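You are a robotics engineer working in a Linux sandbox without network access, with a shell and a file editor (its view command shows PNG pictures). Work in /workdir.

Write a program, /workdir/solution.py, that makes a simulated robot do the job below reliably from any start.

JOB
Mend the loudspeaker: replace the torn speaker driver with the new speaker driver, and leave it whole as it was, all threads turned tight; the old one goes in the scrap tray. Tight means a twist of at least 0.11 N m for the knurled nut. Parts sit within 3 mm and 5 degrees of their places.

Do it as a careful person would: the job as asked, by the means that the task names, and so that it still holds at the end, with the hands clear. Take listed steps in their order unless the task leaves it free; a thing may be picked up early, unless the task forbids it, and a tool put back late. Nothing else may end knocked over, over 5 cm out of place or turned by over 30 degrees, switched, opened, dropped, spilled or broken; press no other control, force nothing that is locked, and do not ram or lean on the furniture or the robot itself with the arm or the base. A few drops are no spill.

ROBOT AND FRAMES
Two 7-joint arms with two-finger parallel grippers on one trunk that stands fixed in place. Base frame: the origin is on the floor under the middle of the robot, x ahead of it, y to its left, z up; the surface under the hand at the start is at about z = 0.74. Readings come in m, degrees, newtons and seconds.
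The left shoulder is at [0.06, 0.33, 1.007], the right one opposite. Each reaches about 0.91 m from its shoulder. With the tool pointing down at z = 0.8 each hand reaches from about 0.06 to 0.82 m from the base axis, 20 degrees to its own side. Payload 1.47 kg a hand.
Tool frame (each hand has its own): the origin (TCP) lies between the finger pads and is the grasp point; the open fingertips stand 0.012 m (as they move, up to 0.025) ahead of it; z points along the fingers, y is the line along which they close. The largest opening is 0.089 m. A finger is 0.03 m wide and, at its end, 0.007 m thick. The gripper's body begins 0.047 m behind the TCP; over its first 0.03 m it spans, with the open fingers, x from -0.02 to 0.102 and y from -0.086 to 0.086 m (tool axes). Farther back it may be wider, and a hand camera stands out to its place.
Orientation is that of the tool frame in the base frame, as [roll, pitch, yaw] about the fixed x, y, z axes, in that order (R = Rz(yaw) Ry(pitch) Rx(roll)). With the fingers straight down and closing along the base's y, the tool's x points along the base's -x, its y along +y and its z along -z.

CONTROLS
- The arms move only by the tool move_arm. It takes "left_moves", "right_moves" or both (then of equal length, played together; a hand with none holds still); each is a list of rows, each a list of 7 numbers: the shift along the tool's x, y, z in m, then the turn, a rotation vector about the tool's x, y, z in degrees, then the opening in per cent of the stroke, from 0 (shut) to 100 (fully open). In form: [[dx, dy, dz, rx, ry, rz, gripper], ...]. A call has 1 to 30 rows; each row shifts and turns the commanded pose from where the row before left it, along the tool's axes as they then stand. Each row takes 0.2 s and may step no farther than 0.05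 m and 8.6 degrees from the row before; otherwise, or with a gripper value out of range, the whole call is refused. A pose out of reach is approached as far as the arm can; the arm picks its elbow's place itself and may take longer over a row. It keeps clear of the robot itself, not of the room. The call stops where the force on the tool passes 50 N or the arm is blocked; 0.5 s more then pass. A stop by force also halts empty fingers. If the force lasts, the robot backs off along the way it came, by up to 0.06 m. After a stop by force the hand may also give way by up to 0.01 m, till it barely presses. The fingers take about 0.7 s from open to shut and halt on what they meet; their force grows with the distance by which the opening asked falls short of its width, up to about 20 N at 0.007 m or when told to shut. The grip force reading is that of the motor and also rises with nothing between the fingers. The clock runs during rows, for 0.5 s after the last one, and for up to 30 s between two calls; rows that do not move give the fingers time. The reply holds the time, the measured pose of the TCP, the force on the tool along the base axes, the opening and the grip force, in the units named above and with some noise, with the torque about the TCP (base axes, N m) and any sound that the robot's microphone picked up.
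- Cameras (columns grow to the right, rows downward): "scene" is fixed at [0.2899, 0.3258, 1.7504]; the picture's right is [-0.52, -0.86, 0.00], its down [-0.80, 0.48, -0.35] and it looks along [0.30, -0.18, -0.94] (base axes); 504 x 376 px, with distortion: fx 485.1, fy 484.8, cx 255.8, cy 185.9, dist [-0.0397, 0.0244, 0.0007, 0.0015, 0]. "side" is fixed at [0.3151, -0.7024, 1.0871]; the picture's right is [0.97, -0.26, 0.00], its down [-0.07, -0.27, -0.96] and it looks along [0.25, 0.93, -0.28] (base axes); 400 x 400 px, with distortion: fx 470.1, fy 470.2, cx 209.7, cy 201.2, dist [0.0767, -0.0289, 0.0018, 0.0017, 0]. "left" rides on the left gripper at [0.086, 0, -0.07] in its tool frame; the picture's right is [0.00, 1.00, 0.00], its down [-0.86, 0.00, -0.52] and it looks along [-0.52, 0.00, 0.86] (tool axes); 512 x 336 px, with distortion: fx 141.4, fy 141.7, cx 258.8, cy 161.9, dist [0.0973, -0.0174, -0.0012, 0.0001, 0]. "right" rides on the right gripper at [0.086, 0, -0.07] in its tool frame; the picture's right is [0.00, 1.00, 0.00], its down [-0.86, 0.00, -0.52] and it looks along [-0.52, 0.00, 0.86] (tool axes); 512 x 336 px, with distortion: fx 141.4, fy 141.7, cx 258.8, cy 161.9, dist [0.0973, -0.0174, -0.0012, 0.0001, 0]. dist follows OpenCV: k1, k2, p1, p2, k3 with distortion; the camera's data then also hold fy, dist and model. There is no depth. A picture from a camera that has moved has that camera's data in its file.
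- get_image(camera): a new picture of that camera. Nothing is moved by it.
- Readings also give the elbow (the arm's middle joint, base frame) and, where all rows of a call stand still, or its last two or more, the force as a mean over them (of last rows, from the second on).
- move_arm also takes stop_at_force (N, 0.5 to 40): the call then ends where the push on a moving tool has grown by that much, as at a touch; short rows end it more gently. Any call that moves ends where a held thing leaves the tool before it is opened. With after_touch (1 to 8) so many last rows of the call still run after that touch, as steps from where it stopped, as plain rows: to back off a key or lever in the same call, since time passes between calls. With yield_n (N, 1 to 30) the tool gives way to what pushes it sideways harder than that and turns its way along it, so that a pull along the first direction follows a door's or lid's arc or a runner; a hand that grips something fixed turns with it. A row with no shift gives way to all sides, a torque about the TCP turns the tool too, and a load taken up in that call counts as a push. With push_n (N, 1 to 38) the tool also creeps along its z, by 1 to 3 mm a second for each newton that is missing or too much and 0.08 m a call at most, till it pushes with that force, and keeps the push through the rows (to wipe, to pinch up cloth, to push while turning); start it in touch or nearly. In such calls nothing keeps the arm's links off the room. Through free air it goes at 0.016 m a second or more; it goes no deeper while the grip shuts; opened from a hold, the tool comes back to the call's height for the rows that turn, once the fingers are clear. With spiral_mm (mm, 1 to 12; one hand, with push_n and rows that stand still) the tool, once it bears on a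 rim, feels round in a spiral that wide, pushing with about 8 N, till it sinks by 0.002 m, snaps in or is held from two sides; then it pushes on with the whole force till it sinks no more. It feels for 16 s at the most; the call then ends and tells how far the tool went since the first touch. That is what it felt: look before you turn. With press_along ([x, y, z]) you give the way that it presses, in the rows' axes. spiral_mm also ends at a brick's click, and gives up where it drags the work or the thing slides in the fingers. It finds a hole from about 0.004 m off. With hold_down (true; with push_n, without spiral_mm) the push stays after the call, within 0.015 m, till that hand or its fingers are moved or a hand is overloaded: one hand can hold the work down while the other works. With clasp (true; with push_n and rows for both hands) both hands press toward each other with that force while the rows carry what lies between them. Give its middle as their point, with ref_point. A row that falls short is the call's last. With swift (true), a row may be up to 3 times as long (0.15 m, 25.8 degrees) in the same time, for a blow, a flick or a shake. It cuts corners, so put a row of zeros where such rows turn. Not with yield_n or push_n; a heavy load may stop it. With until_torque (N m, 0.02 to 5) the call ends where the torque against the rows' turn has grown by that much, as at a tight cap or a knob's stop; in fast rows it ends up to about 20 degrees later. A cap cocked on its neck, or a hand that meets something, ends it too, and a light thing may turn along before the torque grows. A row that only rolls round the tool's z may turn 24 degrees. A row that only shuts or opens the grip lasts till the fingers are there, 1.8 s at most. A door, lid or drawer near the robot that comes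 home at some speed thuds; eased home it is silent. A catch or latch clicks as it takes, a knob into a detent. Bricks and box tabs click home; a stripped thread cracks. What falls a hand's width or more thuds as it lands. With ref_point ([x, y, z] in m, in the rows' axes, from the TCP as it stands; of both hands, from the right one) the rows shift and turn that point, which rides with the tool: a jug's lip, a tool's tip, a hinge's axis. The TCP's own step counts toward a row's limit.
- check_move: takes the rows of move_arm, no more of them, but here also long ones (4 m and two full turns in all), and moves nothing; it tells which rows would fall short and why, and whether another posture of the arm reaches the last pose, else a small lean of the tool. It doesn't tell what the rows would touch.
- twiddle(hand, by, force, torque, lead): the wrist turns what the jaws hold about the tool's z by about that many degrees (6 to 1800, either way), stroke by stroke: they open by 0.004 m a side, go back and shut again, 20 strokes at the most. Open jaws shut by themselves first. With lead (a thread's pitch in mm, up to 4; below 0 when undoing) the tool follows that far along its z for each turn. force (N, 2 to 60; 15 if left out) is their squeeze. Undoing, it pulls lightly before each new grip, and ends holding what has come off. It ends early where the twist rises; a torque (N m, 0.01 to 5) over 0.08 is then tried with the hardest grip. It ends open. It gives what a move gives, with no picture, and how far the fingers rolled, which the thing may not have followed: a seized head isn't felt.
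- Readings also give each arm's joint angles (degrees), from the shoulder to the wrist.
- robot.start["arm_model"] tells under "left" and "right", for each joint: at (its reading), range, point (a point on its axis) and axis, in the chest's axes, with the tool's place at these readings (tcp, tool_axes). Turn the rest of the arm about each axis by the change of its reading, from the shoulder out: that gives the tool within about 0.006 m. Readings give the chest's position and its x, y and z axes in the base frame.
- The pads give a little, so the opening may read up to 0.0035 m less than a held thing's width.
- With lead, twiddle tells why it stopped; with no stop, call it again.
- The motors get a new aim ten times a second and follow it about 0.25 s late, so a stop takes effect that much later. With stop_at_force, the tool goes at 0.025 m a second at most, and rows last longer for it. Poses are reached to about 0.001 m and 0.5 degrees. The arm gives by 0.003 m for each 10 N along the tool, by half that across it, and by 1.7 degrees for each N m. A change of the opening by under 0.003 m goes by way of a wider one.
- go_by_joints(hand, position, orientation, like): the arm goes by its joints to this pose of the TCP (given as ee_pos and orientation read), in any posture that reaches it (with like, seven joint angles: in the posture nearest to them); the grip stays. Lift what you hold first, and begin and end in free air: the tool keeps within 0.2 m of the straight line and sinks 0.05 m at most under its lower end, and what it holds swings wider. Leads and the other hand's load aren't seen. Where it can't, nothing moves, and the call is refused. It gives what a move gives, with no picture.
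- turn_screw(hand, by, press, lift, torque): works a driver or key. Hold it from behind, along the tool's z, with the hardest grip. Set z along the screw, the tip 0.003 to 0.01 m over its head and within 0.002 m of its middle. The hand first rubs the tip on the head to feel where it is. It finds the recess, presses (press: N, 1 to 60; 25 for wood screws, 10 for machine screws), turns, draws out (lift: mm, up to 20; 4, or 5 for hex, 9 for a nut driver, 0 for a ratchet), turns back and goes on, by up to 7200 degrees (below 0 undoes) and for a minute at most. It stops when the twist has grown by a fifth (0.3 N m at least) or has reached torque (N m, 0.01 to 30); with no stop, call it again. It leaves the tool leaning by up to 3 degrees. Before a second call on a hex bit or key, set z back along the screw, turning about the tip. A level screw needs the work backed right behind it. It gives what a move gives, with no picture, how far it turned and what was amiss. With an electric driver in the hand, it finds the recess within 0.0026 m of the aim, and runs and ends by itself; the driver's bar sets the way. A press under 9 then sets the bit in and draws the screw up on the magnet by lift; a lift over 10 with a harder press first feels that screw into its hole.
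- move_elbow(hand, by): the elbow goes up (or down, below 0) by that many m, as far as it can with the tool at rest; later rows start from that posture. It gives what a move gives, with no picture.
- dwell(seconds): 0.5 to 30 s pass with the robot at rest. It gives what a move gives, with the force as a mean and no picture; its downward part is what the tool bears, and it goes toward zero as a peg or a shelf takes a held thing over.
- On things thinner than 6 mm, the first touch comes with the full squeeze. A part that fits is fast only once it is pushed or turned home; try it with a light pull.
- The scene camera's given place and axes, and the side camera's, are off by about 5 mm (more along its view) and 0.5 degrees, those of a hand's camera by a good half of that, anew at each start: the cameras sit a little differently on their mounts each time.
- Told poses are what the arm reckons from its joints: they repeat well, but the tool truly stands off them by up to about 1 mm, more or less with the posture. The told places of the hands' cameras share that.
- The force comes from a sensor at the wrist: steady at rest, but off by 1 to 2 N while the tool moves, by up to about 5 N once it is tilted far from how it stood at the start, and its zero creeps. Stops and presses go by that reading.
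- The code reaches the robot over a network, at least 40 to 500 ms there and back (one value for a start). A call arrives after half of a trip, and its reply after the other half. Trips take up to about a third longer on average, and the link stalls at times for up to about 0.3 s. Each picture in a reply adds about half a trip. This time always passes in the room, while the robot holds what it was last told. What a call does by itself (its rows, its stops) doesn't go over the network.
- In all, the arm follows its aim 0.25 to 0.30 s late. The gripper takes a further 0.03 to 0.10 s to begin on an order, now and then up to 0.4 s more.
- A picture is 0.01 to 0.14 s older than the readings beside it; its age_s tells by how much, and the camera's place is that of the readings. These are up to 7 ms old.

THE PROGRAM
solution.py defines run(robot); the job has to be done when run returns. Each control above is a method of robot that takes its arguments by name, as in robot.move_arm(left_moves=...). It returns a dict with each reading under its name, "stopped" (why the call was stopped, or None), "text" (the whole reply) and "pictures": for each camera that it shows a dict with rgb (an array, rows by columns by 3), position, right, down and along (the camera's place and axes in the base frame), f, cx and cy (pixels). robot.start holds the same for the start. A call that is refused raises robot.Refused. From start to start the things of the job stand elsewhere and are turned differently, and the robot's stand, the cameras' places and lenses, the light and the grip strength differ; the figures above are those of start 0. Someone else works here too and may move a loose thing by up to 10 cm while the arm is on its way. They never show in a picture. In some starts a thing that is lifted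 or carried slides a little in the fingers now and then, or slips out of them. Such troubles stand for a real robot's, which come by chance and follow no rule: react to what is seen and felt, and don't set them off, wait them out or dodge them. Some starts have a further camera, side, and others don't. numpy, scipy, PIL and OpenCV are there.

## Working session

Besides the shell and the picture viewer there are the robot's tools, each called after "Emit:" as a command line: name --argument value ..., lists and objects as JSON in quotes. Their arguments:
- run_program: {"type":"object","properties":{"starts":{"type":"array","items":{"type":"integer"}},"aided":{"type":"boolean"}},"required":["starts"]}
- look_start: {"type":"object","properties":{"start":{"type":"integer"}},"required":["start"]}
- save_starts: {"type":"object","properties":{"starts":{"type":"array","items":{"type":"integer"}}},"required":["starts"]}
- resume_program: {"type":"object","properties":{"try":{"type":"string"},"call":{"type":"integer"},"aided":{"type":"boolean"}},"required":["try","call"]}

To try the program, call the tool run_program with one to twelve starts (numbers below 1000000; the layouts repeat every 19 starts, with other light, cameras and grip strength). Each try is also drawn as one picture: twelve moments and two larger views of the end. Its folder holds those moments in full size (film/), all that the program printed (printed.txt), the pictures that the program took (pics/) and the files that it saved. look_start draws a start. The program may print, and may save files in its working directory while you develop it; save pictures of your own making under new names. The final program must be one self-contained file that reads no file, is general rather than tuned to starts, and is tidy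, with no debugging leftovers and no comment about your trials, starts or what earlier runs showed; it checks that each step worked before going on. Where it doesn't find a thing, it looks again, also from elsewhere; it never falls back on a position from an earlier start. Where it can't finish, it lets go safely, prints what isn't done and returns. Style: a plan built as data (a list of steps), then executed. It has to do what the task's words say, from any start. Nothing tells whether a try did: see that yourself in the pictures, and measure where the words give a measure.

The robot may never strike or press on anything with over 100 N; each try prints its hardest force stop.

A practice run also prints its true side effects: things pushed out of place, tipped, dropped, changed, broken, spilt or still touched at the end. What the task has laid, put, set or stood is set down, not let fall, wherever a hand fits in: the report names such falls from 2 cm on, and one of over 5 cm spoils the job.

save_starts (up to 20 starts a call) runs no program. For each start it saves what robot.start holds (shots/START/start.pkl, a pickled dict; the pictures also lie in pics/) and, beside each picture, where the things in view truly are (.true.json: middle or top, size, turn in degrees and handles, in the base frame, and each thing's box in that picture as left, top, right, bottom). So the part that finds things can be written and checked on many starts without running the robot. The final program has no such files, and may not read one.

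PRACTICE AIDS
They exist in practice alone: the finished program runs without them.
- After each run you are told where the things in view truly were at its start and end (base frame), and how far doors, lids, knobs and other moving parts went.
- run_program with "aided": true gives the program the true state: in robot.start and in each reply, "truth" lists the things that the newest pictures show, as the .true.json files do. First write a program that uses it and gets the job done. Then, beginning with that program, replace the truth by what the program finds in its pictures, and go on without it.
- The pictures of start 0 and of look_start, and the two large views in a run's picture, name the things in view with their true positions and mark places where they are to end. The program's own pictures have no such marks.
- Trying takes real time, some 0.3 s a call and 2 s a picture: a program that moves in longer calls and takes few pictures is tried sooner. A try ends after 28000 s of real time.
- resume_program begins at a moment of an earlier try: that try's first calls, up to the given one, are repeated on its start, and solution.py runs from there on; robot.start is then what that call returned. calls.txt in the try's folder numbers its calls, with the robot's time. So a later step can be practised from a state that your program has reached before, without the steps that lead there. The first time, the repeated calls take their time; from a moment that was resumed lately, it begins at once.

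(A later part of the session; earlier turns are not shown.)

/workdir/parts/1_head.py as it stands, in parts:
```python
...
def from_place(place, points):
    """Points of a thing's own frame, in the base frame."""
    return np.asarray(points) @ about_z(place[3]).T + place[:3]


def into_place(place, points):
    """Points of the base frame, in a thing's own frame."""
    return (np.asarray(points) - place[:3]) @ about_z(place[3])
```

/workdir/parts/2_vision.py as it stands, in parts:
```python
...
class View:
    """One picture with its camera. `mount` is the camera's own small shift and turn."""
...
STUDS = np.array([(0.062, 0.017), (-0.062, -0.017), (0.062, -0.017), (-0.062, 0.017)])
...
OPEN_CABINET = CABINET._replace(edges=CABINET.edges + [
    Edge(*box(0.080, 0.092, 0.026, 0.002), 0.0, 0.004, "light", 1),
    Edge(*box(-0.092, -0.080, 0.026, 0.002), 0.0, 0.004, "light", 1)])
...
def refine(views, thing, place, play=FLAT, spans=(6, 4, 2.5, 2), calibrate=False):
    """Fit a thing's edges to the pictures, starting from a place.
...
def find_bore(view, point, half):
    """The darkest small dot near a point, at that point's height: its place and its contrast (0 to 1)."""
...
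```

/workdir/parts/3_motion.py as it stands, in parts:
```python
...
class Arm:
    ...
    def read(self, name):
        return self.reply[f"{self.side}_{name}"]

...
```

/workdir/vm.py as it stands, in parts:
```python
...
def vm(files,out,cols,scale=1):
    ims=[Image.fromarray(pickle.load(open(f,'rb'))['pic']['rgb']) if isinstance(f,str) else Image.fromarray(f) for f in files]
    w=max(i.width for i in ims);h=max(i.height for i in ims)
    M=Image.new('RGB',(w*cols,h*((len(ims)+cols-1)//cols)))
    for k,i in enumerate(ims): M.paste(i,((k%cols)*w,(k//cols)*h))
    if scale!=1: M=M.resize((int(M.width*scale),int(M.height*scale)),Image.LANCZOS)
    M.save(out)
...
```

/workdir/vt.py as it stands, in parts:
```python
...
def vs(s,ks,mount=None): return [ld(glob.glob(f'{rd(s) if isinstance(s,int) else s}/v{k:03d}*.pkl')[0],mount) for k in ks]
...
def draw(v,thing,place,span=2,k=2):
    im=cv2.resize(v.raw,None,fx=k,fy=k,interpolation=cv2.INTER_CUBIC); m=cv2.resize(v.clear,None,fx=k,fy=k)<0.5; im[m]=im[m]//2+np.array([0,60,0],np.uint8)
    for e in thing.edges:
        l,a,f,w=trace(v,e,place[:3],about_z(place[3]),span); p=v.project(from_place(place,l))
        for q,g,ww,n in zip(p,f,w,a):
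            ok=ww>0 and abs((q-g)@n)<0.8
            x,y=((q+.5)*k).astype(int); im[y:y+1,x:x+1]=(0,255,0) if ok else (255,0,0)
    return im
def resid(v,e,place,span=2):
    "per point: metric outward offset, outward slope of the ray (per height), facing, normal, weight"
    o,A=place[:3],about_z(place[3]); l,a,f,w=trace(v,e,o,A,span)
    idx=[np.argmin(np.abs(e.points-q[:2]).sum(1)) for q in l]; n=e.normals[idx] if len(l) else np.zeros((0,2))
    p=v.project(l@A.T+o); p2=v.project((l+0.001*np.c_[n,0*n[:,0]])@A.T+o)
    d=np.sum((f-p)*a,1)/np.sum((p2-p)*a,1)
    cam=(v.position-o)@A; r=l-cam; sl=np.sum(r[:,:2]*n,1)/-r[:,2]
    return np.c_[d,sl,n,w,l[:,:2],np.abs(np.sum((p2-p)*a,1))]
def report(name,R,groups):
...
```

```bash
cd /workdir && sed -n 110,153p runs/016_start5/log.txt | cut -c1-200; echo ...;  sed -n 285,360p runs/016_start5/log.txt | cut -c1-330; cat vm.py vt.py
```

```text
76 PIC 17 left sight_cabinet<over_cabinet<grip_nut_on_stud cabinet:[([0.583,0.189,0.783],-102.0,0)] new:[([0.552,0.443,0.765],-76.0,0)] nut:[([0.586,0.284,0.826],-102.0,0),([0.619,0.277,0.826],-102.0,
     refine cabinet [   0.5916    0.222     0.815  -101.874 ] tilt 0.0 share 0.85 n 194
77 124.5 l glide<hover<grip_nut_on_stud  [0.5915, 0.2218, 0.8909] [179.8, -0.1, -155.6] F [-0.2, -0.1, 0.0] w 0.0223 0.0  
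78 125.8 l glide<hover<grip_nut_on_stud  [0.5962, 0.1581, 0.8804] [179.7, -0.1, -161.6] F [0.1, 0.1, -0.1] w 0.0223 0.2  
79 127.6 l travel<hover<grip_nut_on_stud  [0.5952, 0.1578, 0.8805] [-179.8, 0.0, -161.7] F [0.0, 0.0, 0.1] w 0.0223 0.0  
80 128.7 l glide<grip_nut_on_stud<remove_nut  [0.5957, 0.1576, 0.8712] [-179.9, 0.0, -161.7] F [0.1, 0.0, 0.3] w 0.0223 0.1  
81 130.8 l lower<grip_nut_on_stud<remove_nut {'stop_at_force': 3.0} [0.5954, 0.158, 0.855] [-179.9, 0.0, -161.7] F [-0.1, -0.2, 0.0] w 0.0223 0.1  
82 132.1 l turn_nut<remove_nut<action  [0.5954, 0.157, 0.8551] [-179.8, 0.0, -161.8] F [0.52, -1.13, -0.06] w 0.0136 27.7  
83 135.5 l turn_nut<remove_nut<action  [0.5955, 0.1552, 0.8558] [-179.8, 0.1, 126.0] F [-0.2, -4.1, 0.8] w 0.0133 27.8  
84 140.7 l turn_nut<remove_nut<action  [0.5956, 0.157, 0.8544] [-179.8, 0.2, -161.8] F [1.1, -2.1, 0.0] w 0.0139 27.7  
85 144.0 l turn_nut<remove_nut<action  [0.5944, 0.1565, 0.8553] [-179.9, 0.0, 126.3] F [-5.0, -2.7, 1.1] w 0.0127 27.9  
86 149.2 l turn_nut<remove_nut<action  [0.5958, 0.1571, 0.8548] [-179.9, 0.2, -161.9] F [2.2, -1.8, -0.1] w 0.0139 27.7  
87 152.7 l turn_nut<remove_nut<action  [0.5942, 0.1563, 0.8556] [-179.9, 0.1, 126.4] F [-2.9, -1.3, 2.1] w 0.0127 27.7  
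88 157.2 l turn_nut<remove_nut<action  [0.5958, 0.1572, 0.8548] [179.8, 0.2, -162.1] F [0.1, -1.5, 0.1] w 0.0139 27.8  
89 160.5 l turn_nut<remove_nut<action  [0.5955, 0.1551, 0.8555] [-179.7, 0.2, 126.3] F [-0.4, -4.1, 0.4] w 0.0139 28.3  
90 165.5 l turn_nut<remove_nut<action  [0.5955, 0.1571, 0.855] [-179.8, 0.2, -162.0] F [0.4, -1.8, 0.1] w 0.0133 28.0  
91 168.8 l turn_nut<remove_nut<action  [0.5953, 0.1551, 0.8555] [179.9, 0.0, 126.3] F [-2.3, -3.2, 2.0] w 0.0133 28.4  
92 173.3 l turn_nut<remove_nut<action  [0.5957, 0.1571, 0.8544] [-179.8, 0.1, -162.0] F [1.2, -2.1, 0.0] w 0.0139 28.1  
93 176.8 l turn_nut<remove_nut<action  [0.5944, 0.1567, 0.8553] [-179.9, 0.0, 126.4] F [-1.9, -2.5, 0.0] w 0.0127 28.1  
94 181.6 l turn_nut<remove_nut<action  [0.5961, 0.1572, 0.8552] [180.0, -0.1, -162.1] F [0.4, -0.8, 0.0] w 0.0139 28.1  
95 185.0 l turn_nut<remove_nut<action  [0.5946, 0.1563, 0.8557] [-179.8, 0.1, 126.6] F [-2.7, -2.8, 2.1] w 0.0127 27.9  
96 186.5 l load<nut_is_caught<remove_nut  [0.5946, 0.1563, 0.8557] [-179.8, 0.1, 126.6] F [-2.65, -2.21, 2.1] w 0.0127 27.9  
97 187.7 l nut_is_caught<remove_nut<action  [0.5945, 0.1563, 0.8557] [-179.8, 0.0, 126.6] F [-0.7, -2.5, -1.5] w 0.0127 27.2  
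98 189.2 l load<nut_is_caught<remove_nut  [0.5945, 0.1563, 0.8557] [-179.8, 0.0, 126.6] F [-0.87, -2.67, -1.51] w 0.0127 27.5  
99 190.3 l nut_is_caught<remove_nut<action  [0.5946, 0.1563, 0.8557] [-179.8, 0.0, 126.6] F [-2.7, -2.3, 2.1] w 0.0127 28.5  
100 194.8 l turn_nut<remove_nut<action  [0.5959, 0.1572, 0.8552] [-179.9, 0.2, -162.1] F [1.8, -1.9, 0.0] w 0.0139 27.6  
101 198.1 l turn_nut<remove_nut<action  [0.5954, 0.1558, 0.856] [-179.7, 0.3, 126.4] F [-0.4, -3.1, 1.8] w 0.0139 27.6  
102 199.7 l load<nut_is_caught<remove_nut  [0.5954, 0.1558, 0.856] [-179.7, 0.3, 126.5] F [-0.41, -3.26, 1.77] w 0.0139 27.9  
103 200.8 l nut_is_caught<remove_nut<action  [0.5953, 0.1558, 0.8564] [-179.7, 0.2, 126.5] F [0.5, -3.5, -0.8] w 0.0139 28.0  
104 202.3 l load<nut_is_caught<remove_nut  [0.5954, 0.1559, 0.8567] [-179.7, 0.3, 126.5] F [0.36, -3.6, -0.79] w 0.0139 27.1  
105 203.4 l nut_is_caught<remove_nut<action  [0.5954, 0.1558, 0.8559] [-179.7, 0.3, 126.5] F [-0.8, -3.3, 2.0] w 0.0139 27.2  
106 208.7 l turn_nut<remove_nut<action  [0.5956, 0.1574, 0.8548] [180.0, 0.1, -161.9] F [-0.6, -1.8, -0.1] w 0.0133 27.9  
107 212.1 l turn_nut<remove_nut<action  [0.5952, 0.1561, 0.8552] [-179.7, 0.2, 126.4] F [-1.2, -3.5, 0.3] w 0.0133 27.6  
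108 213.6 l load<nut_is_caught<remove_nut  [0.5952, 0.1562, 0.8552] [-179.8, 0.3, 126.5] F [-1.17, -3.17, 0.03] w 0.0133 27.9  
109 214.8 l nut_is_caught<remove_nut<action  [0.5955, 0.1562, 0.8571] [-179.8, 0.2, 126.5] F [-1.2, -3.1, -0.3] w 0.0133 27.4  
110 216.4 l load<nut_is_caught<remove_nut  [0.5956, 0.1561, 0.8572] [-179.8, 0.2, 126.5] F [-0.94, -3.03, -0.5] w 0.0133 28.0  
111 217.8 l load<nut_is_caught<remove_nut  [0.5956, 0.1561, 0.8573] [-179.8, 0.2, 126.5] F [-1.0, -3.06, -0.37] w 0.0133 27.7  
112 219.0 l nut_is_caught<remove_nut<action  [0.5956, 0.1579, 0.8599] [-179.9, 0.1, 126.3] F [0.1, -0.4, -0.5] w 0.0133 28.1  
113 220.5 l load<nut_is_caught<remove_nut  [0.5956, 0.1575, 0.8599] [-179.9, 0.1, 126.2] F [-0.11, -0.07, 0.1] w 0.0133 27.6  
114 222.0 l rise<remove_nut<action  [0.5951, 0.1577, 0.8665] [-179.9, 0.1, 126.2] F [-0.1, -0.2, -0.2] w 0.0133 28.1  
115 223.8 l glide<remove_nut<action  [0.6235, 0.1811, 0.8666] [-179.9, 0.1, 126.2] F [-0.3, -0.1, -0.2] w 0.0133 27.3  
116 227.1 l lower<remove_nut<action {'stop_at_force': 1.5} [0.6238, 0.1817, 0.848] [-179.9, 0.1, 126.2] F [0.0, -0.3, 0.3] w 0.0133 28.3  row 12 TOUCH 
117 228.8 l fingers<remove_nut<action  [0.6238, 0.1817, 0.848] [-179.9, 0.1, 126.2] F [-0.21, -0.2, 0.15] w 0.0223 0.0  
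118 230.1 l rise<remove_nut<action  [0.6233, 0.1814, 0.8818] [-179.9, 0.1, 126.2] F [-0.1, 0.0, -0.3] w 0.0223 0.1  
...
244 541.2 l turn_nut<remove_nut<action  [0.6206, 0.2791, 0.8549] [-179.9, 0.1, -149.3] F [-0.3, 0.0, -0.1] w 0.0139 28.4  
245 544.5 l turn_nut<remove_nut<action  [0.6208, 0.2783, 0.8555] [-179.9, 0.1, 139.0] F [-0.7, -1.9, 0.0] w 0.0139 27.7  
246 546.1 l load<nut_is_caught<remove_nut  [0.6208, 0.2783, 0.8554] [-179.9, 0.1, 138.8] F [-0.11, -2.54, 0.03] w 0.0139 27.5  
247 547.4 l nut_is_caught<remove_nut<action  [0.6205, 0.2783, 0.8571] [-179.9, 0.1, 138.8] F [0.4, -3.0, -0.8] w 0.0139 28.6  
248 548.9 l load<nut_is_caught<remove_nut  [0.6206, 0.2783, 0.8572] [-179.9, 0.1, 138.8] F [0.44, -2.98, -0.72] w 0.0139 27.8  
249 550.4 l load<nut_is_caught<remove_nut  [0.6206, 0.2783, 0.8572] [-179.9, 0.1, 138.8] F [0.4, -2.99, -0.64] w 0.0139 27.8  
250 551.5 l nut_is_caught<remove_nut<action  [0.6206, 0.2787, 0.859] [-179.9, 0.1, 138.8] F [-0.1, -2.2, -0.1] w 0.0139 28.0  
251 553.0 l load<nut_is_caught<remove_nut  [0.6203, 0.2797, 0.8598] [-180.0, 0.0, 138.8] F [0.31, -0.72, 0.41] w 0.0139 28.3  
252 554.5 l rise<remove_nut<action  [0.6209, 0.2792, 0.8667] [-179.9, 0.0, 138.8] F [-0.2, -0.1, -0.3] w 0.0139 27.4  
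253 556.2 l glide<remove_nut<action  [0.6365, 0.2464, 0.8667] [-179.9, -0.1, 138.8] F [-0.2, 0.0, -0.2] w 0.0139 28.2  
254 559.5 l lower<remove_nut<action {'stop_at_force': 1.5} [0.6368, 0.2457, 0.8479] [-179.9, -0.1, 138.8] F [0.0, -0.2, 0.1] w 0.0139 28.1  row 12 TOUCH 
255 560.9 l fingers<remove_nut<action  [0.6367, 0.2457, 0.8479] [-179.9, -0.1, 138.8] F [-0.15, -0.06, 0.11] w 0.022 0.0  
256 562.3 l rise<remove_nut<action  [0.6363, 0.2461, 0.8817] [-180.0, 0.0, 138.8] F [-0.3, 0.0, -0.3] w 0.022 0.0  
===== 7 put the torn driver in the scrap tray after call 256
257 563.5 l rise<hover<spot  [0.6365, 0.2456, 0.9104] [-179.9, -0.1, 138.8] F [-0.3, -0.3, -0.1] w 0.022 0.1  
258 566.4 l glide<hover<spot  [0.6365, 0.2451, 0.911] [180.0, 0.0, -94.3] F [-0.3, -0.2, 0.1] w 0.022 0.2  
259 569.5 l glide<hover<spot  [0.5133, -0.0948, 0.9211] [179.9, 0.0, -128.4] F [-0.5, 0.1, 0.1] w 0.022 0.1  
260 PIC 21 left glance<spot<scrap_torn_driver cabinet:[([0.583,0.189,0.783],-102.0,0)] new:[([0.552,0.443,0.765],-76.0,0)] grille:[([0.41,0.257,0.753],-100.0,0)]
     search scrap tray [   0.5232   -0.0979    0.74   -128.    ] 0.76
     refine scrap tray [   0.5229   -0.0983    0.74   -128.9702] tilt 0.0 share 0.98 n 170
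261 571.7 l fingers<take<lift_out_torn_driver  [0.5134, -0.0947, 0.9213] [179.9, 0.0, -128.9] F [-0.21, 0.03, -0.07] w 0.0763 0.0  
262 574.3 l glide<hover<spot  [0.5139, -0.0952, 0.9216] [-179.9, -0.2, 46.3] F [-0.5, -0.1, 0.4] w 0.0763 0.0  
263 577.8 l glide<hover<spot  [0.5906, 0.2215, 0.9212] [179.9, 0.0, 77.5] F [-0.3, -0.2, -0.1] w 0.0763 0.1  
264 580.5 l travel<hover<spot  [0.591, 0.2222, 0.9211] [-179.8, 0.0, 77.8] F [-0.3, 0.0, -0.2] w 0.0763 0.0  
265 PIC 22 left glance<spot<take cabinet:[([0.583,0.189,0.783],-102.0,0)] new:[([0.552,0.443,0.765],-76.0,0)] nut:[([0.558,0.263,0.823],-134.0,0),([0.636,0.246,0.823],-48.0,0),([0.544,0.199,0.823],29.0,0),([0.622,0.183,0.823],-75.0,0)] grille:[([0.41,0.257,0.753],-100.0,0)] torn:[([0.589,0.221,0.806],-102.0,0)]
     search torn driver [   0.5908    0.2224    0.815  -104.    ] 0.62
     refine torn driver [   0.5901    0.2221    0.815  -101.9023] tilt 0.0 share 1.00 n 224
266 582.4 l glide<hover<take  [0.5899, 0.2222, 0.8899] [-179.9, 0.0, 78.3] F [-0.1, -0.2, -0.1] w 0.0763 0.0  
267 PIC 23 left glance<take<lift_out_torn_driver cabinet:[([0.583,0.189,0.783],-102.0,0)] new:[([0.552,0.443,0.765],-76.0,0)] nut:[([0.558,0.263,0.823],-134.0,0),([0.636,0.246,0.823],-48.0,0),([0.544,0.199,0.823],29.0,0),([0.622,0.183,0.823],-75.0,0)] grille:[([0.41,0.257,0.753],-100.0,0)] torn:[([0.589,0.221,0.806],-102.0,0)]
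     search torn driver [ 0.5901  0.2221  0.815  76.    ] 0.63
     refine torn driver [ 0.59    0.2224  0.815  78.1979] tilt 0.0 share 0.97 n 218
268 584.2 l glide<take<lift_out_torn_driver  [0.5899, 0.2218, 0.8744] [-180.0, 0.0, 78.3] F [0.0, 0.2, -0.1] w 0.0763 0.0  
269 586.8 l lower<take<lift_out_torn_driver {'stop_at_force': 4.0} [0.59, 0.2225, 0.8389] [-180.0, -0.1, 78.3] F [-0.2, -0.3, 0.1] w 0.0763 0.1  
270 588.9 l fingers<take<lift_out_torn_driver  [0.5898, 0.2226, 0.8387] [-179.9, 0.0, 78.3] F [-0.33, 0.06, 0.45] w 0.0521 27.7  
271 590.6 l rise<take<lift_out_torn_driver  [0.5903, 0.222, 0.8542] [-179.9, 0.0, 78.3] F [-0.3, 0.1, -1.5] w 0.0521 28.5  
272 592.1 l rise<carry<set_down  [0.5897, 0.2224, 0.9109] [-179.9, 0.0, 78.3] F [-0.2, 0.0, -1.4] w 0.0521 27.9  
273 593.2 l rise<hover<carry  [0.5896, 0.2224, 0.9106] [-179.9, 0.0, 78.3] F [-0.24, 0.16, -1.43] w 0.0521 27.8  
274 595.9 l glide<hover<carry  [0.5901, 0.2228, 0.9112] [179.9, -0.2, -97.5] F [0.0, 0.2, -1.2] w 0.0521 28.0  
275 598.6 l glide<hover<carry  [0.5238, -0.0976, 0.9109] [179.9, 0.0, -128.7] F [-0.2, 0.2, -1.5] w 0.0521 27.4  
276 600.4 l travel<hover<carry  [0.5232, -0.0981, 0.9108] [-179.9, 0.1, -129.2] F [-0.2, 0.1, -1.4] w 0.0521 27.4  
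277 601.7 l glide<set_down<scrap_torn_driver  [0.5223, -0.0982, 0.8334] [-179.8, 0.1, -129.2] F [-0.2, 0.0, -0.9] w 0.0521 27.7  
278 604.9 l lower<set_down<scrap_torn_driver {'stop_at_force': 2.5} [0.5231, -0.0987, 0.7977] [-179.8, 0.1, -129.2] F [0.2, -0.3, -0.2] w 0.0521 27.5  row 11 TOUCH 
279 606.2 l fingers<let_go<set_down  [0.523, -0.0986, 0.7977] [-179.9, 0.1, -129.2] F [-0.18, -0.03, -0.03] w 0.0685 0.1  
280 607.5 l rise<let_go<set_down  [0.5226, -0.0982, 0.8471] [-179.9, 0.1, -129.2] F [-0.1, 0.2, -0.6] w 0.0685 0.0  
281 PIC 24 left glance<scrap_torn_driver<action cabinet:[([0.583,0.189,0.783],-102.0,0)] new:[([0.552,0.443,0.765],-76.0,0)] grille:[([0.41,0.257,0.753],-100.0,0)] torn:[([0.523,-0.098,0.765],51.0,0)]
     search torn driver [ 0.5259 -0.0953  0.774  52.    ] 0.70
     refine torn driver [ 0.5247 -0.0966  0.774  50.6033] tilt 0.0 share 0.93 n 209
===== 8 put the new driver in after call 281
282 609.5 l fingers<take<fit_new_driver  [0.5228, -0.0984, 0.8473] [-179.9, 0.1, -129.2] F [-0.24, 0.11, -0.08] w 0.0763 0.1  
283 611.0 l rise<hover<spot  [0.523, -0.0987, 0.9114] [-179.8, 0.1, -129.2] F [-0.1, 0.2, 0.3] w 0.0763 0.2  
284 612.0 l rise<hover<spot  [0.5229, -0.0987, 0.911] [-179.9, 0.1, -129.2] F [-0.24, 0.17, -0.05] w 0.0763 0.1  
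285 615.8 l glide<hover<spot  [0.5461, 0.4487, 0.9209] [179.8, -0.1, -76.1] F [-0.3, 0.4, -0.2] w 0.0763 0.1  
286 617.4 l travel<hover<spot  [0.546, 0.4488, 0.921] [179.9, 0.0, -76.1] F [0.0, -0.1, -0.2] w 0.0763 0.1  
287 PIC 25 left glance<spot<take cabinet:[([0.583,0.189,0.783],-102.0,0)] new:[([0.552,0.443,0.765],-76.0,0)] grille:[([0.41,0.257,0.753],-100.0,0)]
     search new driver [  0.5545   0.4459   0.772  -76.    ] 1.00
     refine new driver [  0.5536   0.4449   0.772  -76.0437] tilt 0.0 share 0.97 n 218
288 620.6 l glide<hover<take  [0.5453, 0.4499, 0.9208] [-180.0, 0.2, 105.0] F [-0.3, 0.4, -0.1] w 0.0763 0.1  
289 622.1 l glide<hover<take  [0.5534, 0.4446, 0.8479] [-179.9, 0.0, 104.1] F [-0.2, 0.3, -0.2] w 0.0763 0.1  
290 PIC 26 left glance<take<fit_new_driver cabinet:[([0.583,0.189,0.783],-102.0,0)] new:[([0.552,0.443,0.765],-76.0,0)] nut:[([0.558,0.263,0.823],-134.0,0)] grille:[([0.41,0.257,0.753],-100.0,0)]
     search new driver [  0.5536   0.4419   0.772  104.    ] 0.97
     refine new driver [  0.5536   0.4443   0.772  103.8895] tilt 0.0 share 0.77 n 173
291 623.9 l glide<take<fit_new_driver  [0.5542, 0.4442, 0.8251] [-179.9, 0.0, 104.2] F [-0.2, -0.1, 0.2] w 0.0763 0.1  
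292 626.4 l lower<take<fit_new_driver {'stop_at_force': 4.0} [0.5533, 0.444, 0.7896] [-180.0, 0.0, 103.7] F [-0.3, 0.1, 0.0] w 0.0763 0.1  
293 628.4 l fingers<take<fit_new_driver  [0.5533, 0.444, 0.7899] [179.9, 0.0, 103.7] F [-0.72, -0.08, 1.63] w 0.0521 27.8  
294 630.2 l rise<take<fit_new_driver  [0.5536, 0.444, 0.804] [-180.0, 0.0, 103.7] F [-0.4, 0.0, -1.6] w 0.0521 27.7  
295 631.8 l rise<carry<fit_new_driver  [0.5532, 0.444, 0.9112] [-180.0, 0.0, 103.7] F [-0.3, 0.3, -1.5] w 0.0521 27.9  
296 633.9 l glide<hover<carry  [0.5907, 0.2224, 0.9106] [-179.8, 0.1, 77.8] F [-0.2, 0.3, -1.1] w 0.0521 28.2  
297 PIC 27 left sight_cabinet<align_held<fit_new_driver cabinet:[([0.583,0.189,0.783],-102.0,0)] new:[([0.59,0.221,0.887],-102.0,0)] nut:[([0.558,0.263,0.823],-134.0,0),([0.636,0.246,0.823],-48.0,0)] grille:[([0.41,0.257,0.753],-100.0,0)] torn:[([0.523,-0.098,0.765],51.0,0)]
     refine cabinet [   0.5896    0.2229    0.815  -102.8032] tilt 0.0 share 0.39 n 127
     search cabinet [ 0.5818  0.1864  0.815  76.    ] 0.29
     refine cabinet [ 0.5817  0.1895  0.815  77.014 ] tilt 0.0 share 0.21 n 72
!!!!! Setback('the cabinet is not where it was')

import sys,pickle,glob,numpy as np
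from PIL import Image
def vm(files,out,cols,scale=1):
    ims=[Image.fromarray(pickle.load(open(f,'rb'))['pic']['rgb']) if isinstance(f,str) else Image.fromarray(f) for f in files]
    w=max(i.width for i in ims);h=max(i.height for i in ims)
    M=Image.new('RGB',(w*cols,h*((len(ims)+cols-1)//cols)))
    for k,i in enumerate(ims): M.paste(i,((k%cols)*w,(k//cols)*h))
    if scale!=1: M=M.resize((int(M.width*scale),int(M.height*scale)),Image.LANCZOS)
    M.save(out)
if __name__=='__main__': vm(sys.argv[4:],sys.argv[1],int(sys.argv[2]),float(sys.argv[3]))
import pickle,glob,numpy as np,sys,time,cv2,os
exec(''.join(open(f).read() for f in sorted(glob.glob('/workdir/parts/[1-2]_*.py'))))
np.set_printoptions(precision=2,suppress=True,linewidth=200)
from vm import vm
def rd(s): return f'runs/{"014" if s<10 else "015"}_start{s}'
def ld(f,mount=None):
    d=pickle.load(open(f,'rb')); v=View(d['pic'],mount,d['pose'],d['width'] or 0); v.truth=d['truth']; v.raw=d['pic']['rgb']; v.tool=d['pose']; v.d=d; return v
def vs(s,ks,mount=None): return [ld(glob.glob(f'{rd(s) if isinstance(s,int) else s}/v{k:03d}*.pkl')[0],mount) for k in ks]
def err(p,t,sym=360,dz=None):
    return np.array([1000*(p[0]-t['centre'][0]),1000*(p[1]-t['centre'][1]),(p[3]-t['yaw']+sym/2)%sym-sym/2])
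def draw(v,thing,place,span=2,k=2):
    im=cv2.resize(v.raw,None,fx=k,fy=k,interpolation=cv2.INTER_CUBIC); m=cv2.resize(v.clear,None,fx=k,fy=k)<0.5; im[m]=im[m]//2+np.array([0,60,0],np.uint8)
    for e in thing.edges:
        l,a,f,w=trace(v,e,place[:3],about_z(place[3]),span); p=v.project(from_place(place,l))
        for q,g,ww,n in zip(p,f,w,a):
            ok=ww>0 and abs((q-g)@n)<0.8
            x,y=((q+.5)*k).astype(int); im[y:y+1,x:x+1]=(0,255,0) if ok else (255,0,0)
    return im
def resid(v,e,place,span=2):
    "per point: metric outward offset, outward slope of the ray (per height), facing, normal, weight"
    o,A=place[:3],about_z(place[3]); l,a,f,w=trace(v,e,o,A,span)
    idx=[np.argmin(np.abs(e.points-q[:2]).sum(1)) for q in l]; n=e.normals[idx] if len(l) else np.zeros((0,2))
    p=v.project(l@A.T+o); p2=v.project((l+0.001*np.c_[n,0*n[:,0]])@A.T+o)
    d=np.sum((f-p)*a,1)/np.sum((p2-p)*a,1)
    cam=(v.position-o)@A; r=l-cam; sl=np.sum(r[:,:2]*n,1)/-r[:,2]
    return np.c_[d,sl,n,w,l[:,:2],np.abs(np.sum((p2-p)*a,1))]
def report(name,R,groups):
    for gname,m in groups(R).items():
        for side,mm in(('face',R[:,1]<0),('away',R[:,1]>=0)):
            r=R[m&mm&(R[:,4]>0.3)]
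            if len(r)<30: continue
            A=np.c_[np.ones(len(r)),r[:,1]]; w=r[:,7].copy()
            for _ in range(5):
                c=np.linalg.lstsq(A*w[:,None],r[:,0]*w,rcond=None)[0]; e=(r[:,0]-A@c)*r[:,7]; w=r[:,7]/np.sqrt(1+(e/0.3)**2)
            print(f'{name} {gname} {side} n={len(r)} offset {c[0]:.2f} height {c[1]:.2f} slope range {r[:,1].min():.1f} {r[:,1].max():.1f} mean {np.median(r[:,0]):.2f} sd px {np.median(np.abs(e))*1.5:.2f}')
G=lambda R:{'x+':R[:,2]>.8,'x-':R[:,2]<-.8,'y':np.abs(R[:,3])>.8}
```

```bash
cd /workdir && python3 vm.py my/a.png 2 1.6 runs/016_start5/v012_left.pkl runs/016_start5/v017_left.pkl runs/016_start5/v023_left.pkl runs/016_start5/v027_left.pkl
```

```text
(no output)
```

View /workdir/my/a.png

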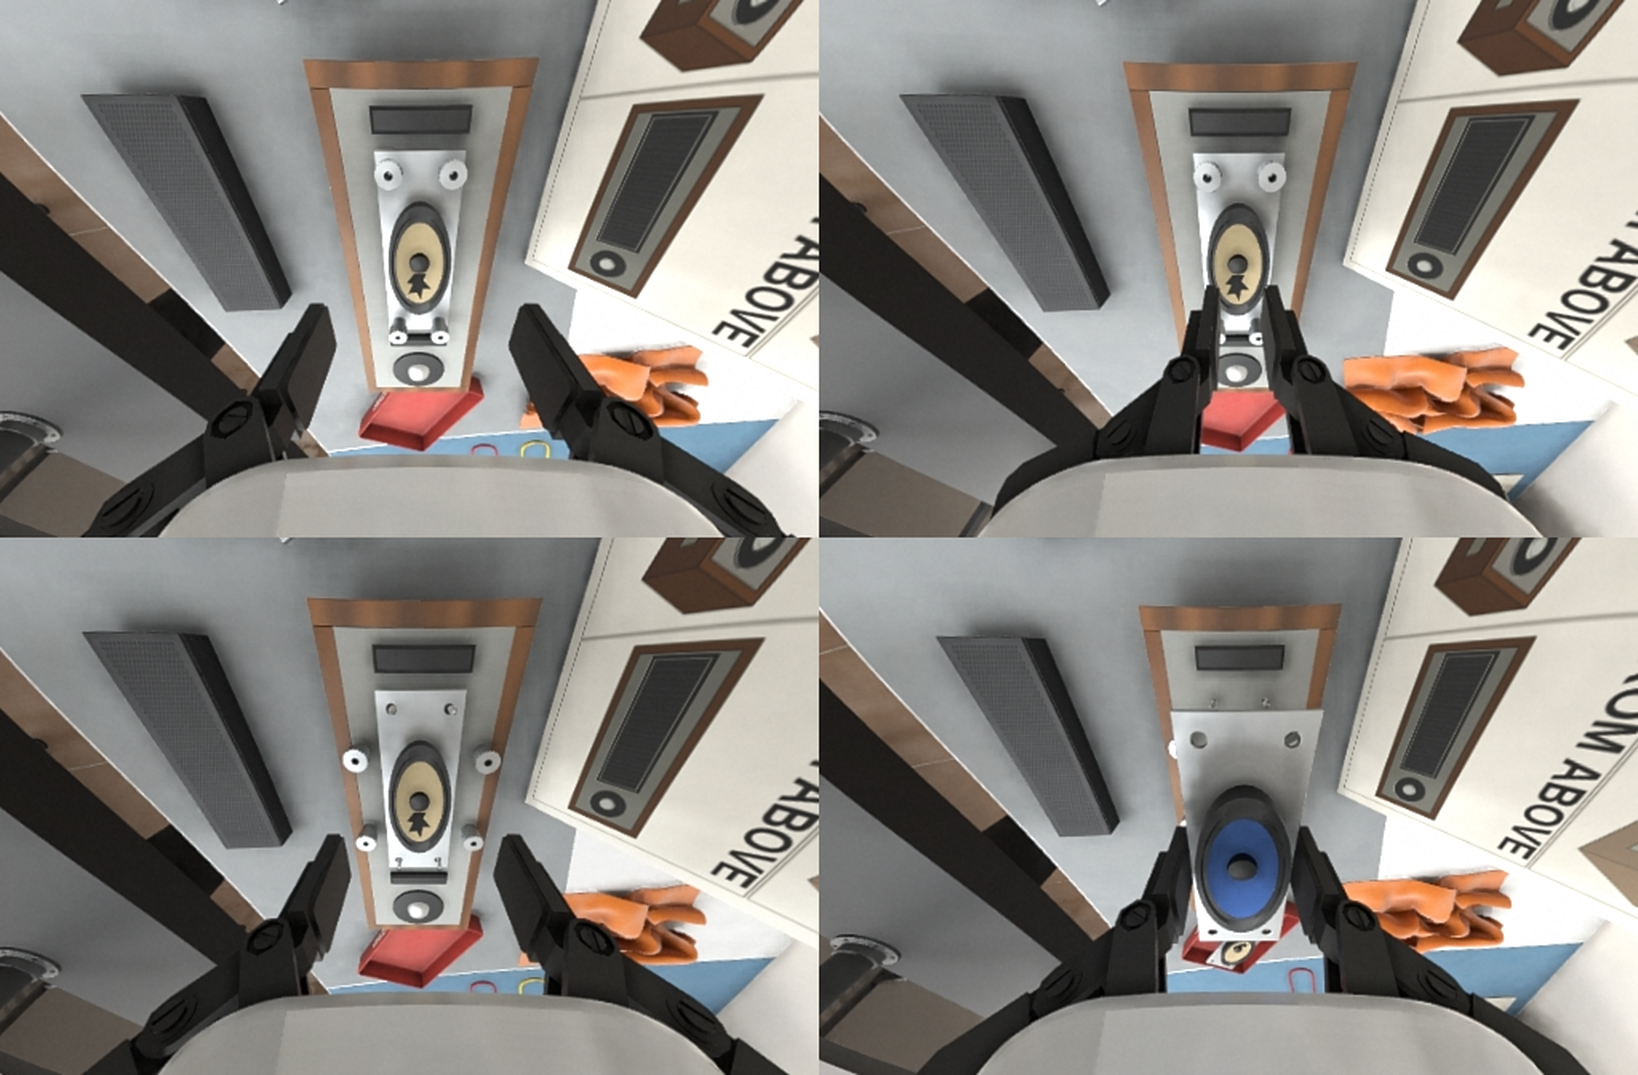

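```bash
cd /workdir && python3 - <<'E'
import re
s=open('vt.py').read()
s=s.replace("v=View(d['pic'],mount,d['pose'],d['width'] or 0);","v=View(d['pic'],d.get('mount') if mount is None else mount,d['pose'],d['width'] or 0,d.get('datum',np.zeros(3)));")
open('vt.py','w').write(s)
E
cat > t4.py <<'E'
from vt import *
r='runs/016_start5'
m=np.zeros(6)
V=vs(r,[13,14,15,16],m)
f=refine(V,OPEN_CABINET,np.array([0.591,0.2216,0.815,-101.93]),spans=(8,6,4,2.5,2,2),calibrate=True); print(f,m*1000)
for v in V+vs(r,[12,17],m):
    out=[]
    for s in STUDS:
        p=from_place(f.place,(*s,0.020)); b,c=find_bore(v,p,0.003)
        out.append(f"{1000*into_place(f.place,b)[:2]-1000*s} {c:.2f}")
    print(*out)
for n,e in zip(('baffle','tweeter','rib+','rib-'),OPEN_CABINET.edges):
    R=np.vstack([resid(v,e,f.place) for v in V+vs(r,[12,17,22,23],m)])
    report(n,R,G)
vm([draw(v,OPEN_CABINET,f.place) for v in V],'my/a.png',2,0.9)
E
python3 t4.py
```

```text
Fit(place=array([   0.59,    0.22,    0.82, -101.95]), tilt=np.float64(3.6222548091772e-06), share=np.float64(0.9669491525423729), count=1141) [ 4.05  2.12  0.69  9.9  -2.52 -2.65]
[0.4  0.08] 0.68 [ 2.3  -1.25] 0.00 [ 0.39 -0.17] 0.63 [-0.66  0.08] 0.56
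[0.13 0.17] 0.67 [-1.13 -0.15] 0.45 [ 0.11 -0.11] 0.67 [ 3.56 -2.31] 0.00
[ 3.56 -2.31] 0.00 [-0.32 -0.08] 0.63 [ 1.29 -0.31] 0.42 [-0.43  0.31] 0.62
[0.72 0.17] 0.59 [-0.7  -0.45] 0.73 [ 0.66 -0.19] 0.62 [-0.75 -0.23] 0.71
[0.8  0.25] 0.52 [-0.38 -0.21] 0.60 [ 0.78 -0.44] 0.48 [-0.47  0.25] 0.63
[ 5.03 -4.98] 0.00 [-0.62  0.07] 0.59 [ 3.56 -2.31] 0.00 [-0.71  0.4 ] 0.66
baffle x+ away n=149 offset -0.44 height 1.44 slope range 0.3 1.9 mean 1.51 sd px 0.35
baffle x- face n=30 offset -0.16 height 0.02 slope range -0.1 -0.1 mean -0.18 sd px 0.12
baffle x- away n=169 offset 0.46 height -0.60 slope range 0.1 1.5 mean 0.39 sd px 0.50
baffle y face n=234 offset -0.94 height -7.33 slope range -0.1 -0.1 mean -0.32 sd px 0.11
baffle y away n=907 offset -0.49 height 0.15 slope range 0.3 0.7 mean -0.40 sd px 0.20
tweeter x+ away n=53 offset -0.30 height 0.62 slope range 0.1 1.7 mean 0.21 sd px 0.20
tweeter x- face n=48 offset 0.44 height 0.54 slope range -1.3 -0.0 mean 0.15 sd px 0.21
tweeter y face n=42 offset 0.09 height -0.27 slope range -0.6 -0.0 mean 0.13 sd px 0.23
tweeter y away n=54 offset 0.00 height 0.54 slope range 0.1 1.0 mean 0.30 sd px 0.19
rib+ x+ away n=132 offset -0.18 height 0.78 slope range 0.2 1.5 mean 0.68 sd px 0.06
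rib+ x- face n=119 offset -0.10 height 0.12 slope range -1.4 -0.1 mean -0.10 sd px 0.15
rib+ y away n=40 offset 0.33 height -0.40 slope range 0.1 0.6 mean 0.12 sd px 0.22
rib- x+ face n=43 offset -0.31 height 0.10 slope range -1.3 -0.1 mean -0.36 sd px 0.08
rib- x+ away n=130 offset -0.76 height 3.96 slope range 0.0 0.3 mean -0.46 sd px 0.55
rib- x- away n=127 offset 0.53 height -0.81 slope range 0.0 1.4 mean 0.48 sd px 0.33
rib- y away n=56 offset 0.29 height -0.78 slope range 0.1 0.6 mean 0.14 sd px 0.25
```

View /workdir/my/a.png

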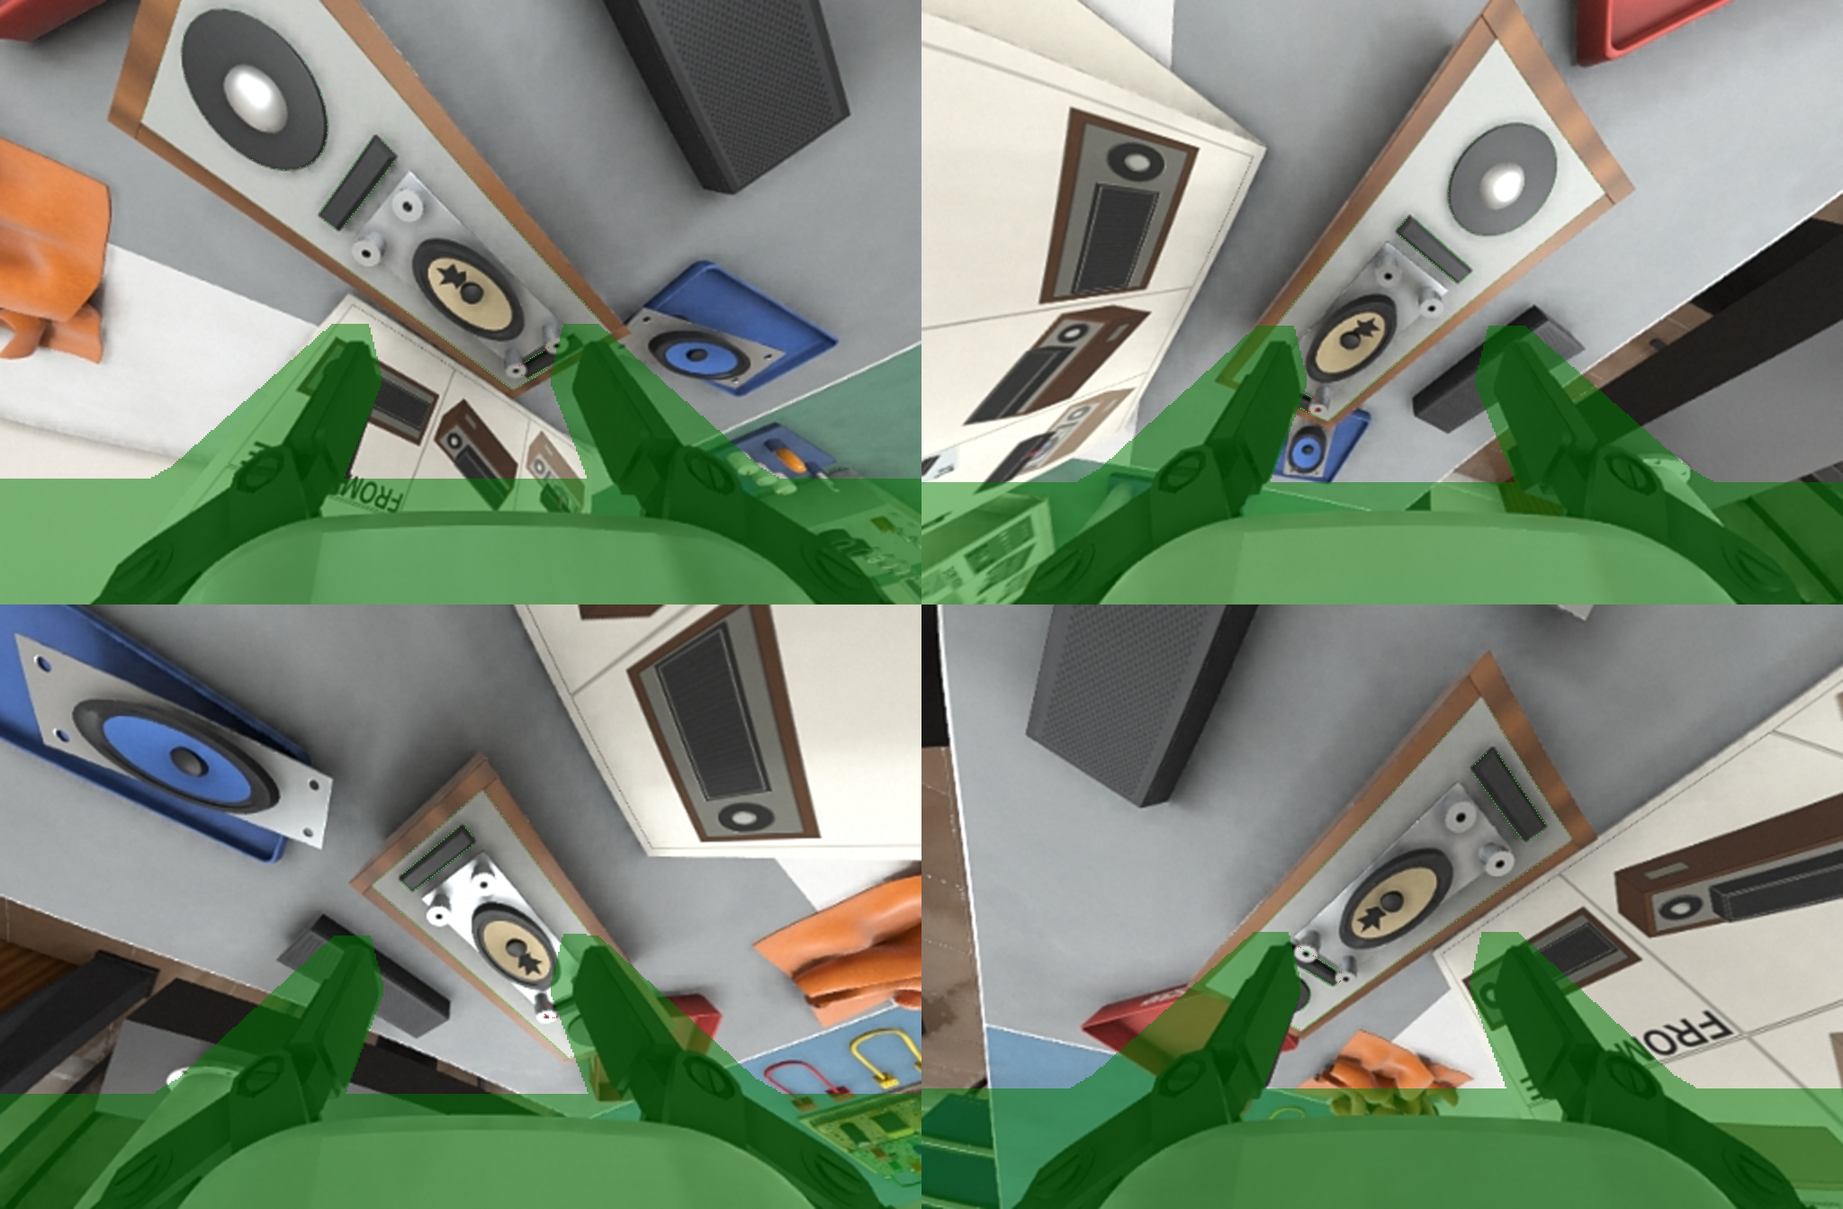

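```bash
cd /workdir && sed -n 154,297p runs/016_start5/log.txt | grep -v "load<\|nut_is_caught\|glide<hover\|rise<" | sed -e 's/<remove_nut<action//' -e 's/cabinet:.*nut:/nut:/' | cut -c1-170 | awk 'NR<=14 || (NR>=33 && NR<=44) || (NR>=62 && NR<=74)'
```

```text
===== 4 take nut 2 off after call 118
119 231.2 l fingers<grip_nut_on_stud<remove_nut  [0.6231, 0.1812, 0.8813] [-179.9, 0.1, 126.2] F [-0.12, 0.0, -0.06] w 0.0223 0.1  
123 237.5 l travel<hover<over_cabinet  [0.5915, 0.2222, 0.8909] [179.9, 0.0, 78.2] F [0.0, 0.0, 0.0] w 0.0223 0.1  
124 PIC 18 left sight_cabinet<over_cabinet<grip_nut_on_stud nut:[([0.586,0.284,0.826],-102.0,0),([0.619,0.277,0.826],-102.0,0),([0.561,0.163,0.826],-102.0,0),([0.623,0.18
     refine cabinet [   0.5916    0.2221    0.815  -101.9543] tilt 0.0 share 0.84 n 190
127 244.0 l travel<hover<grip_nut_on_stud  [0.5879, 0.2861, 0.8797] [-180.0, -0.1, -148.9] F [-0.1, -0.1, 0.0] w 0.0223 0.1  
128 245.2 l glide<grip_nut_on_stud<remove_nut  [0.5879, 0.2859, 0.8713] [179.9, -0.1, -148.9] F [0.0, 0.0, 0.1] w 0.0223 0.1  
129 247.3 l lower<grip_nut_on_stud<remove_nut {'stop_at_force': 3.0} [0.5881, 0.2859, 0.8548] [179.9, -0.1, -148.9] F [-0.1, 0.0, 0.1] w 0.0223 0.0  
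130 248.7 l turn_nut  [0.588, 0.2859, 0.8549] [179.9, -0.1, -148.9] F [-0.23, -0.11, 0.05] w 0.0139 27.7  
131 252.0 l turn_nut  [0.5881, 0.2838, 0.8553] [-179.8, 0.1, 139.3] F [-1.2, -3.9, 1.5] w 0.0139 28.2  
132 257.2 l turn_nut  [0.5881, 0.2861, 0.8546] [179.8, 0.1, -149.0] F [-0.8, 0.1, 0.0] w 0.0127 27.9  
133 260.5 l turn_nut  [0.5881, 0.2837, 0.8553] [-179.9, 0.2, 139.2] F [0.3, -3.5, 0.0] w 0.0127 28.1  
134 265.0 l turn_nut  [0.5879, 0.2861, 0.855] [179.9, 0.2, -148.9] F [-0.4, 0.7, 0.5] w 0.0139 27.6  
135 268.4 l turn_nut  [0.5866, 0.285, 0.8554] [-179.8, 0.1, 139.2] F [-2.2, -0.8, 2.4] w 0.0127 27.9  
172 PIC 19 left sight_cabinet<over_cabinet<grip_nut_on_stud nut:[([0.558,0.263,0.823],-134.0,0),([0.62,0.278,0.826],-102.0,0),([0.561,0.163,0.826],-102.0,0),([0.623,0.182
     refine cabinet [   0.5913    0.2223    0.815  -101.9844] tilt 0.0 share 0.82 n 187
175 359.8 l travel<hover<grip_nut_on_stud  [0.5619, 0.1654, 0.8799] [180.0, 0.0, -162.2] F [0.0, 0.0, 0.0] w 0.022 0.0  
176 360.9 l glide<grip_nut_on_stud<remove_nut  [0.5614, 0.1648, 0.8715] [179.9, 0.1, -162.2] F [-0.1, -0.1, 0.1] w 0.022 0.1  
177 363.1 l lower<grip_nut_on_stud<remove_nut {'stop_at_force': 3.0} [0.562, 0.1651, 0.8548] [179.9, 0.1, -162.2] F [-0.1, 0.0, 0.2] w 0.022 0.1  
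178 364.4 l turn_nut  [0.5624, 0.164, 0.8551] [-179.9, 0.1, -162.3] F [0.49, -1.34, 0.13] w 0.0136 28.3  
179 367.7 l turn_nut  [0.5621, 0.1628, 0.8556] [-179.7, 0.3, 126.1] F [-0.8, -4.8, 0.4] w 0.0133 27.8  
180 372.7 l turn_nut  [0.5621, 0.1644, 0.8549] [180.0, 0.1, -162.3] F [0.9, -2.4, 0.0] w 0.0139 28.0  
181 376.0 l turn_nut  [0.561, 0.1641, 0.8554] [-179.9, 0.1, 126.0] F [-2.9, -1.9, 1.6] w 0.0127 27.7  
182 380.5 l turn_nut  [0.5619, 0.1641, 0.8549] [179.9, 0.2, -162.2] F [0.6, -2.3, 0.0] w 0.0139 28.1  
183 383.9 l turn_nut  [0.5618, 0.163, 0.8556] [-179.7, 0.2, 125.9] F [-1.7, -3.7, 1.0] w 0.0139 27.8  
184 389.1 l turn_nut  [0.5619, 0.1644, 0.8547] [-179.9, 0.2, -162.2] F [0.8, -2.3, 0.0] w 0.0136 27.7  
217 461.9 l travel<hover<grip_nut_on_stud  [0.6209, 0.2794, 0.8796] [-179.9, -0.2, -149.0] F [-0.4, -0.3, 0.3] w 0.022 0.1  
218 463.0 l glide<grip_nut_on_stud<remove_nut  [0.6211, 0.2791, 0.8706] [-180.0, -0.2, -149.1] F [0.0, 0.0, 0.2] w 0.022 0.1  
219 465.1 l lower<grip_nut_on_stud<remove_nut {'stop_at_force': 3.0} [0.6212, 0.279, 0.8552] [-180.0, -0.2, -149.1] F [-0.3, -0.2, 0.2] w 0.022 0.1  
220 466.4 l turn_nut  [0.6211, 0.2791, 0.8553] [179.9, -0.2, -149.1] F [-0.45, -0.02, 0.25] w 0.0139 27.9  
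221 469.7 l turn_nut  [0.621, 0.2773, 0.8558] [-179.7, 0.1, 138.9] F [0.5, -2.7, 0.8] w 0.0139 27.9  
222 474.2 l turn_nut  [0.6207, 0.2789, 0.855] [-180.0, -0.1, -149.4] F [-1.4, -1.6, 0.0] w 0.0127 28.0  
223 477.6 l turn_nut  [0.6206, 0.2778, 0.8558] [-179.7, 0.2, 139.1] F [-2.5, -2.5, 0.9] w 0.0127 28.1  
224 482.3 l turn_nut  [0.6203, 0.2788, 0.8541] [-179.9, 0.0, -149.4] F [-1.9, -1.0, 0.0] w 0.0139 27.9  
225 485.7 l turn_nut  [0.6191, 0.2789, 0.8549] [-179.8, -0.1, 139.1] F [-6.7, -1.0, 1.4] w 0.0127 27.8  
226 490.7 l turn_nut  [0.6208, 0.2795, 0.8547] [179.9, 0.2, -149.0] F [-0.4, 0.0, 0.1] w 0.0139 27.9  
227 494.0 l turn_nut  [0.621, 0.2776, 0.8556] [-179.7, 0.0, 138.8] F [-2.0, -2.8, 1.7] w 0.0139 28.3  
228 498.6 l turn_nut  [0.6207, 0.2791, 0.855] [-179.8, 0.2, -149.3] F [-0.9, 0.0, 1.4] w 0.0136 27.6  
229 502.0 l turn_nut  [0.6207, 0.2776, 0.8556] [-179.8, 0.2, 139.1] F [0.2, -2.8, 1.7] w 0.0133 28.3  
```

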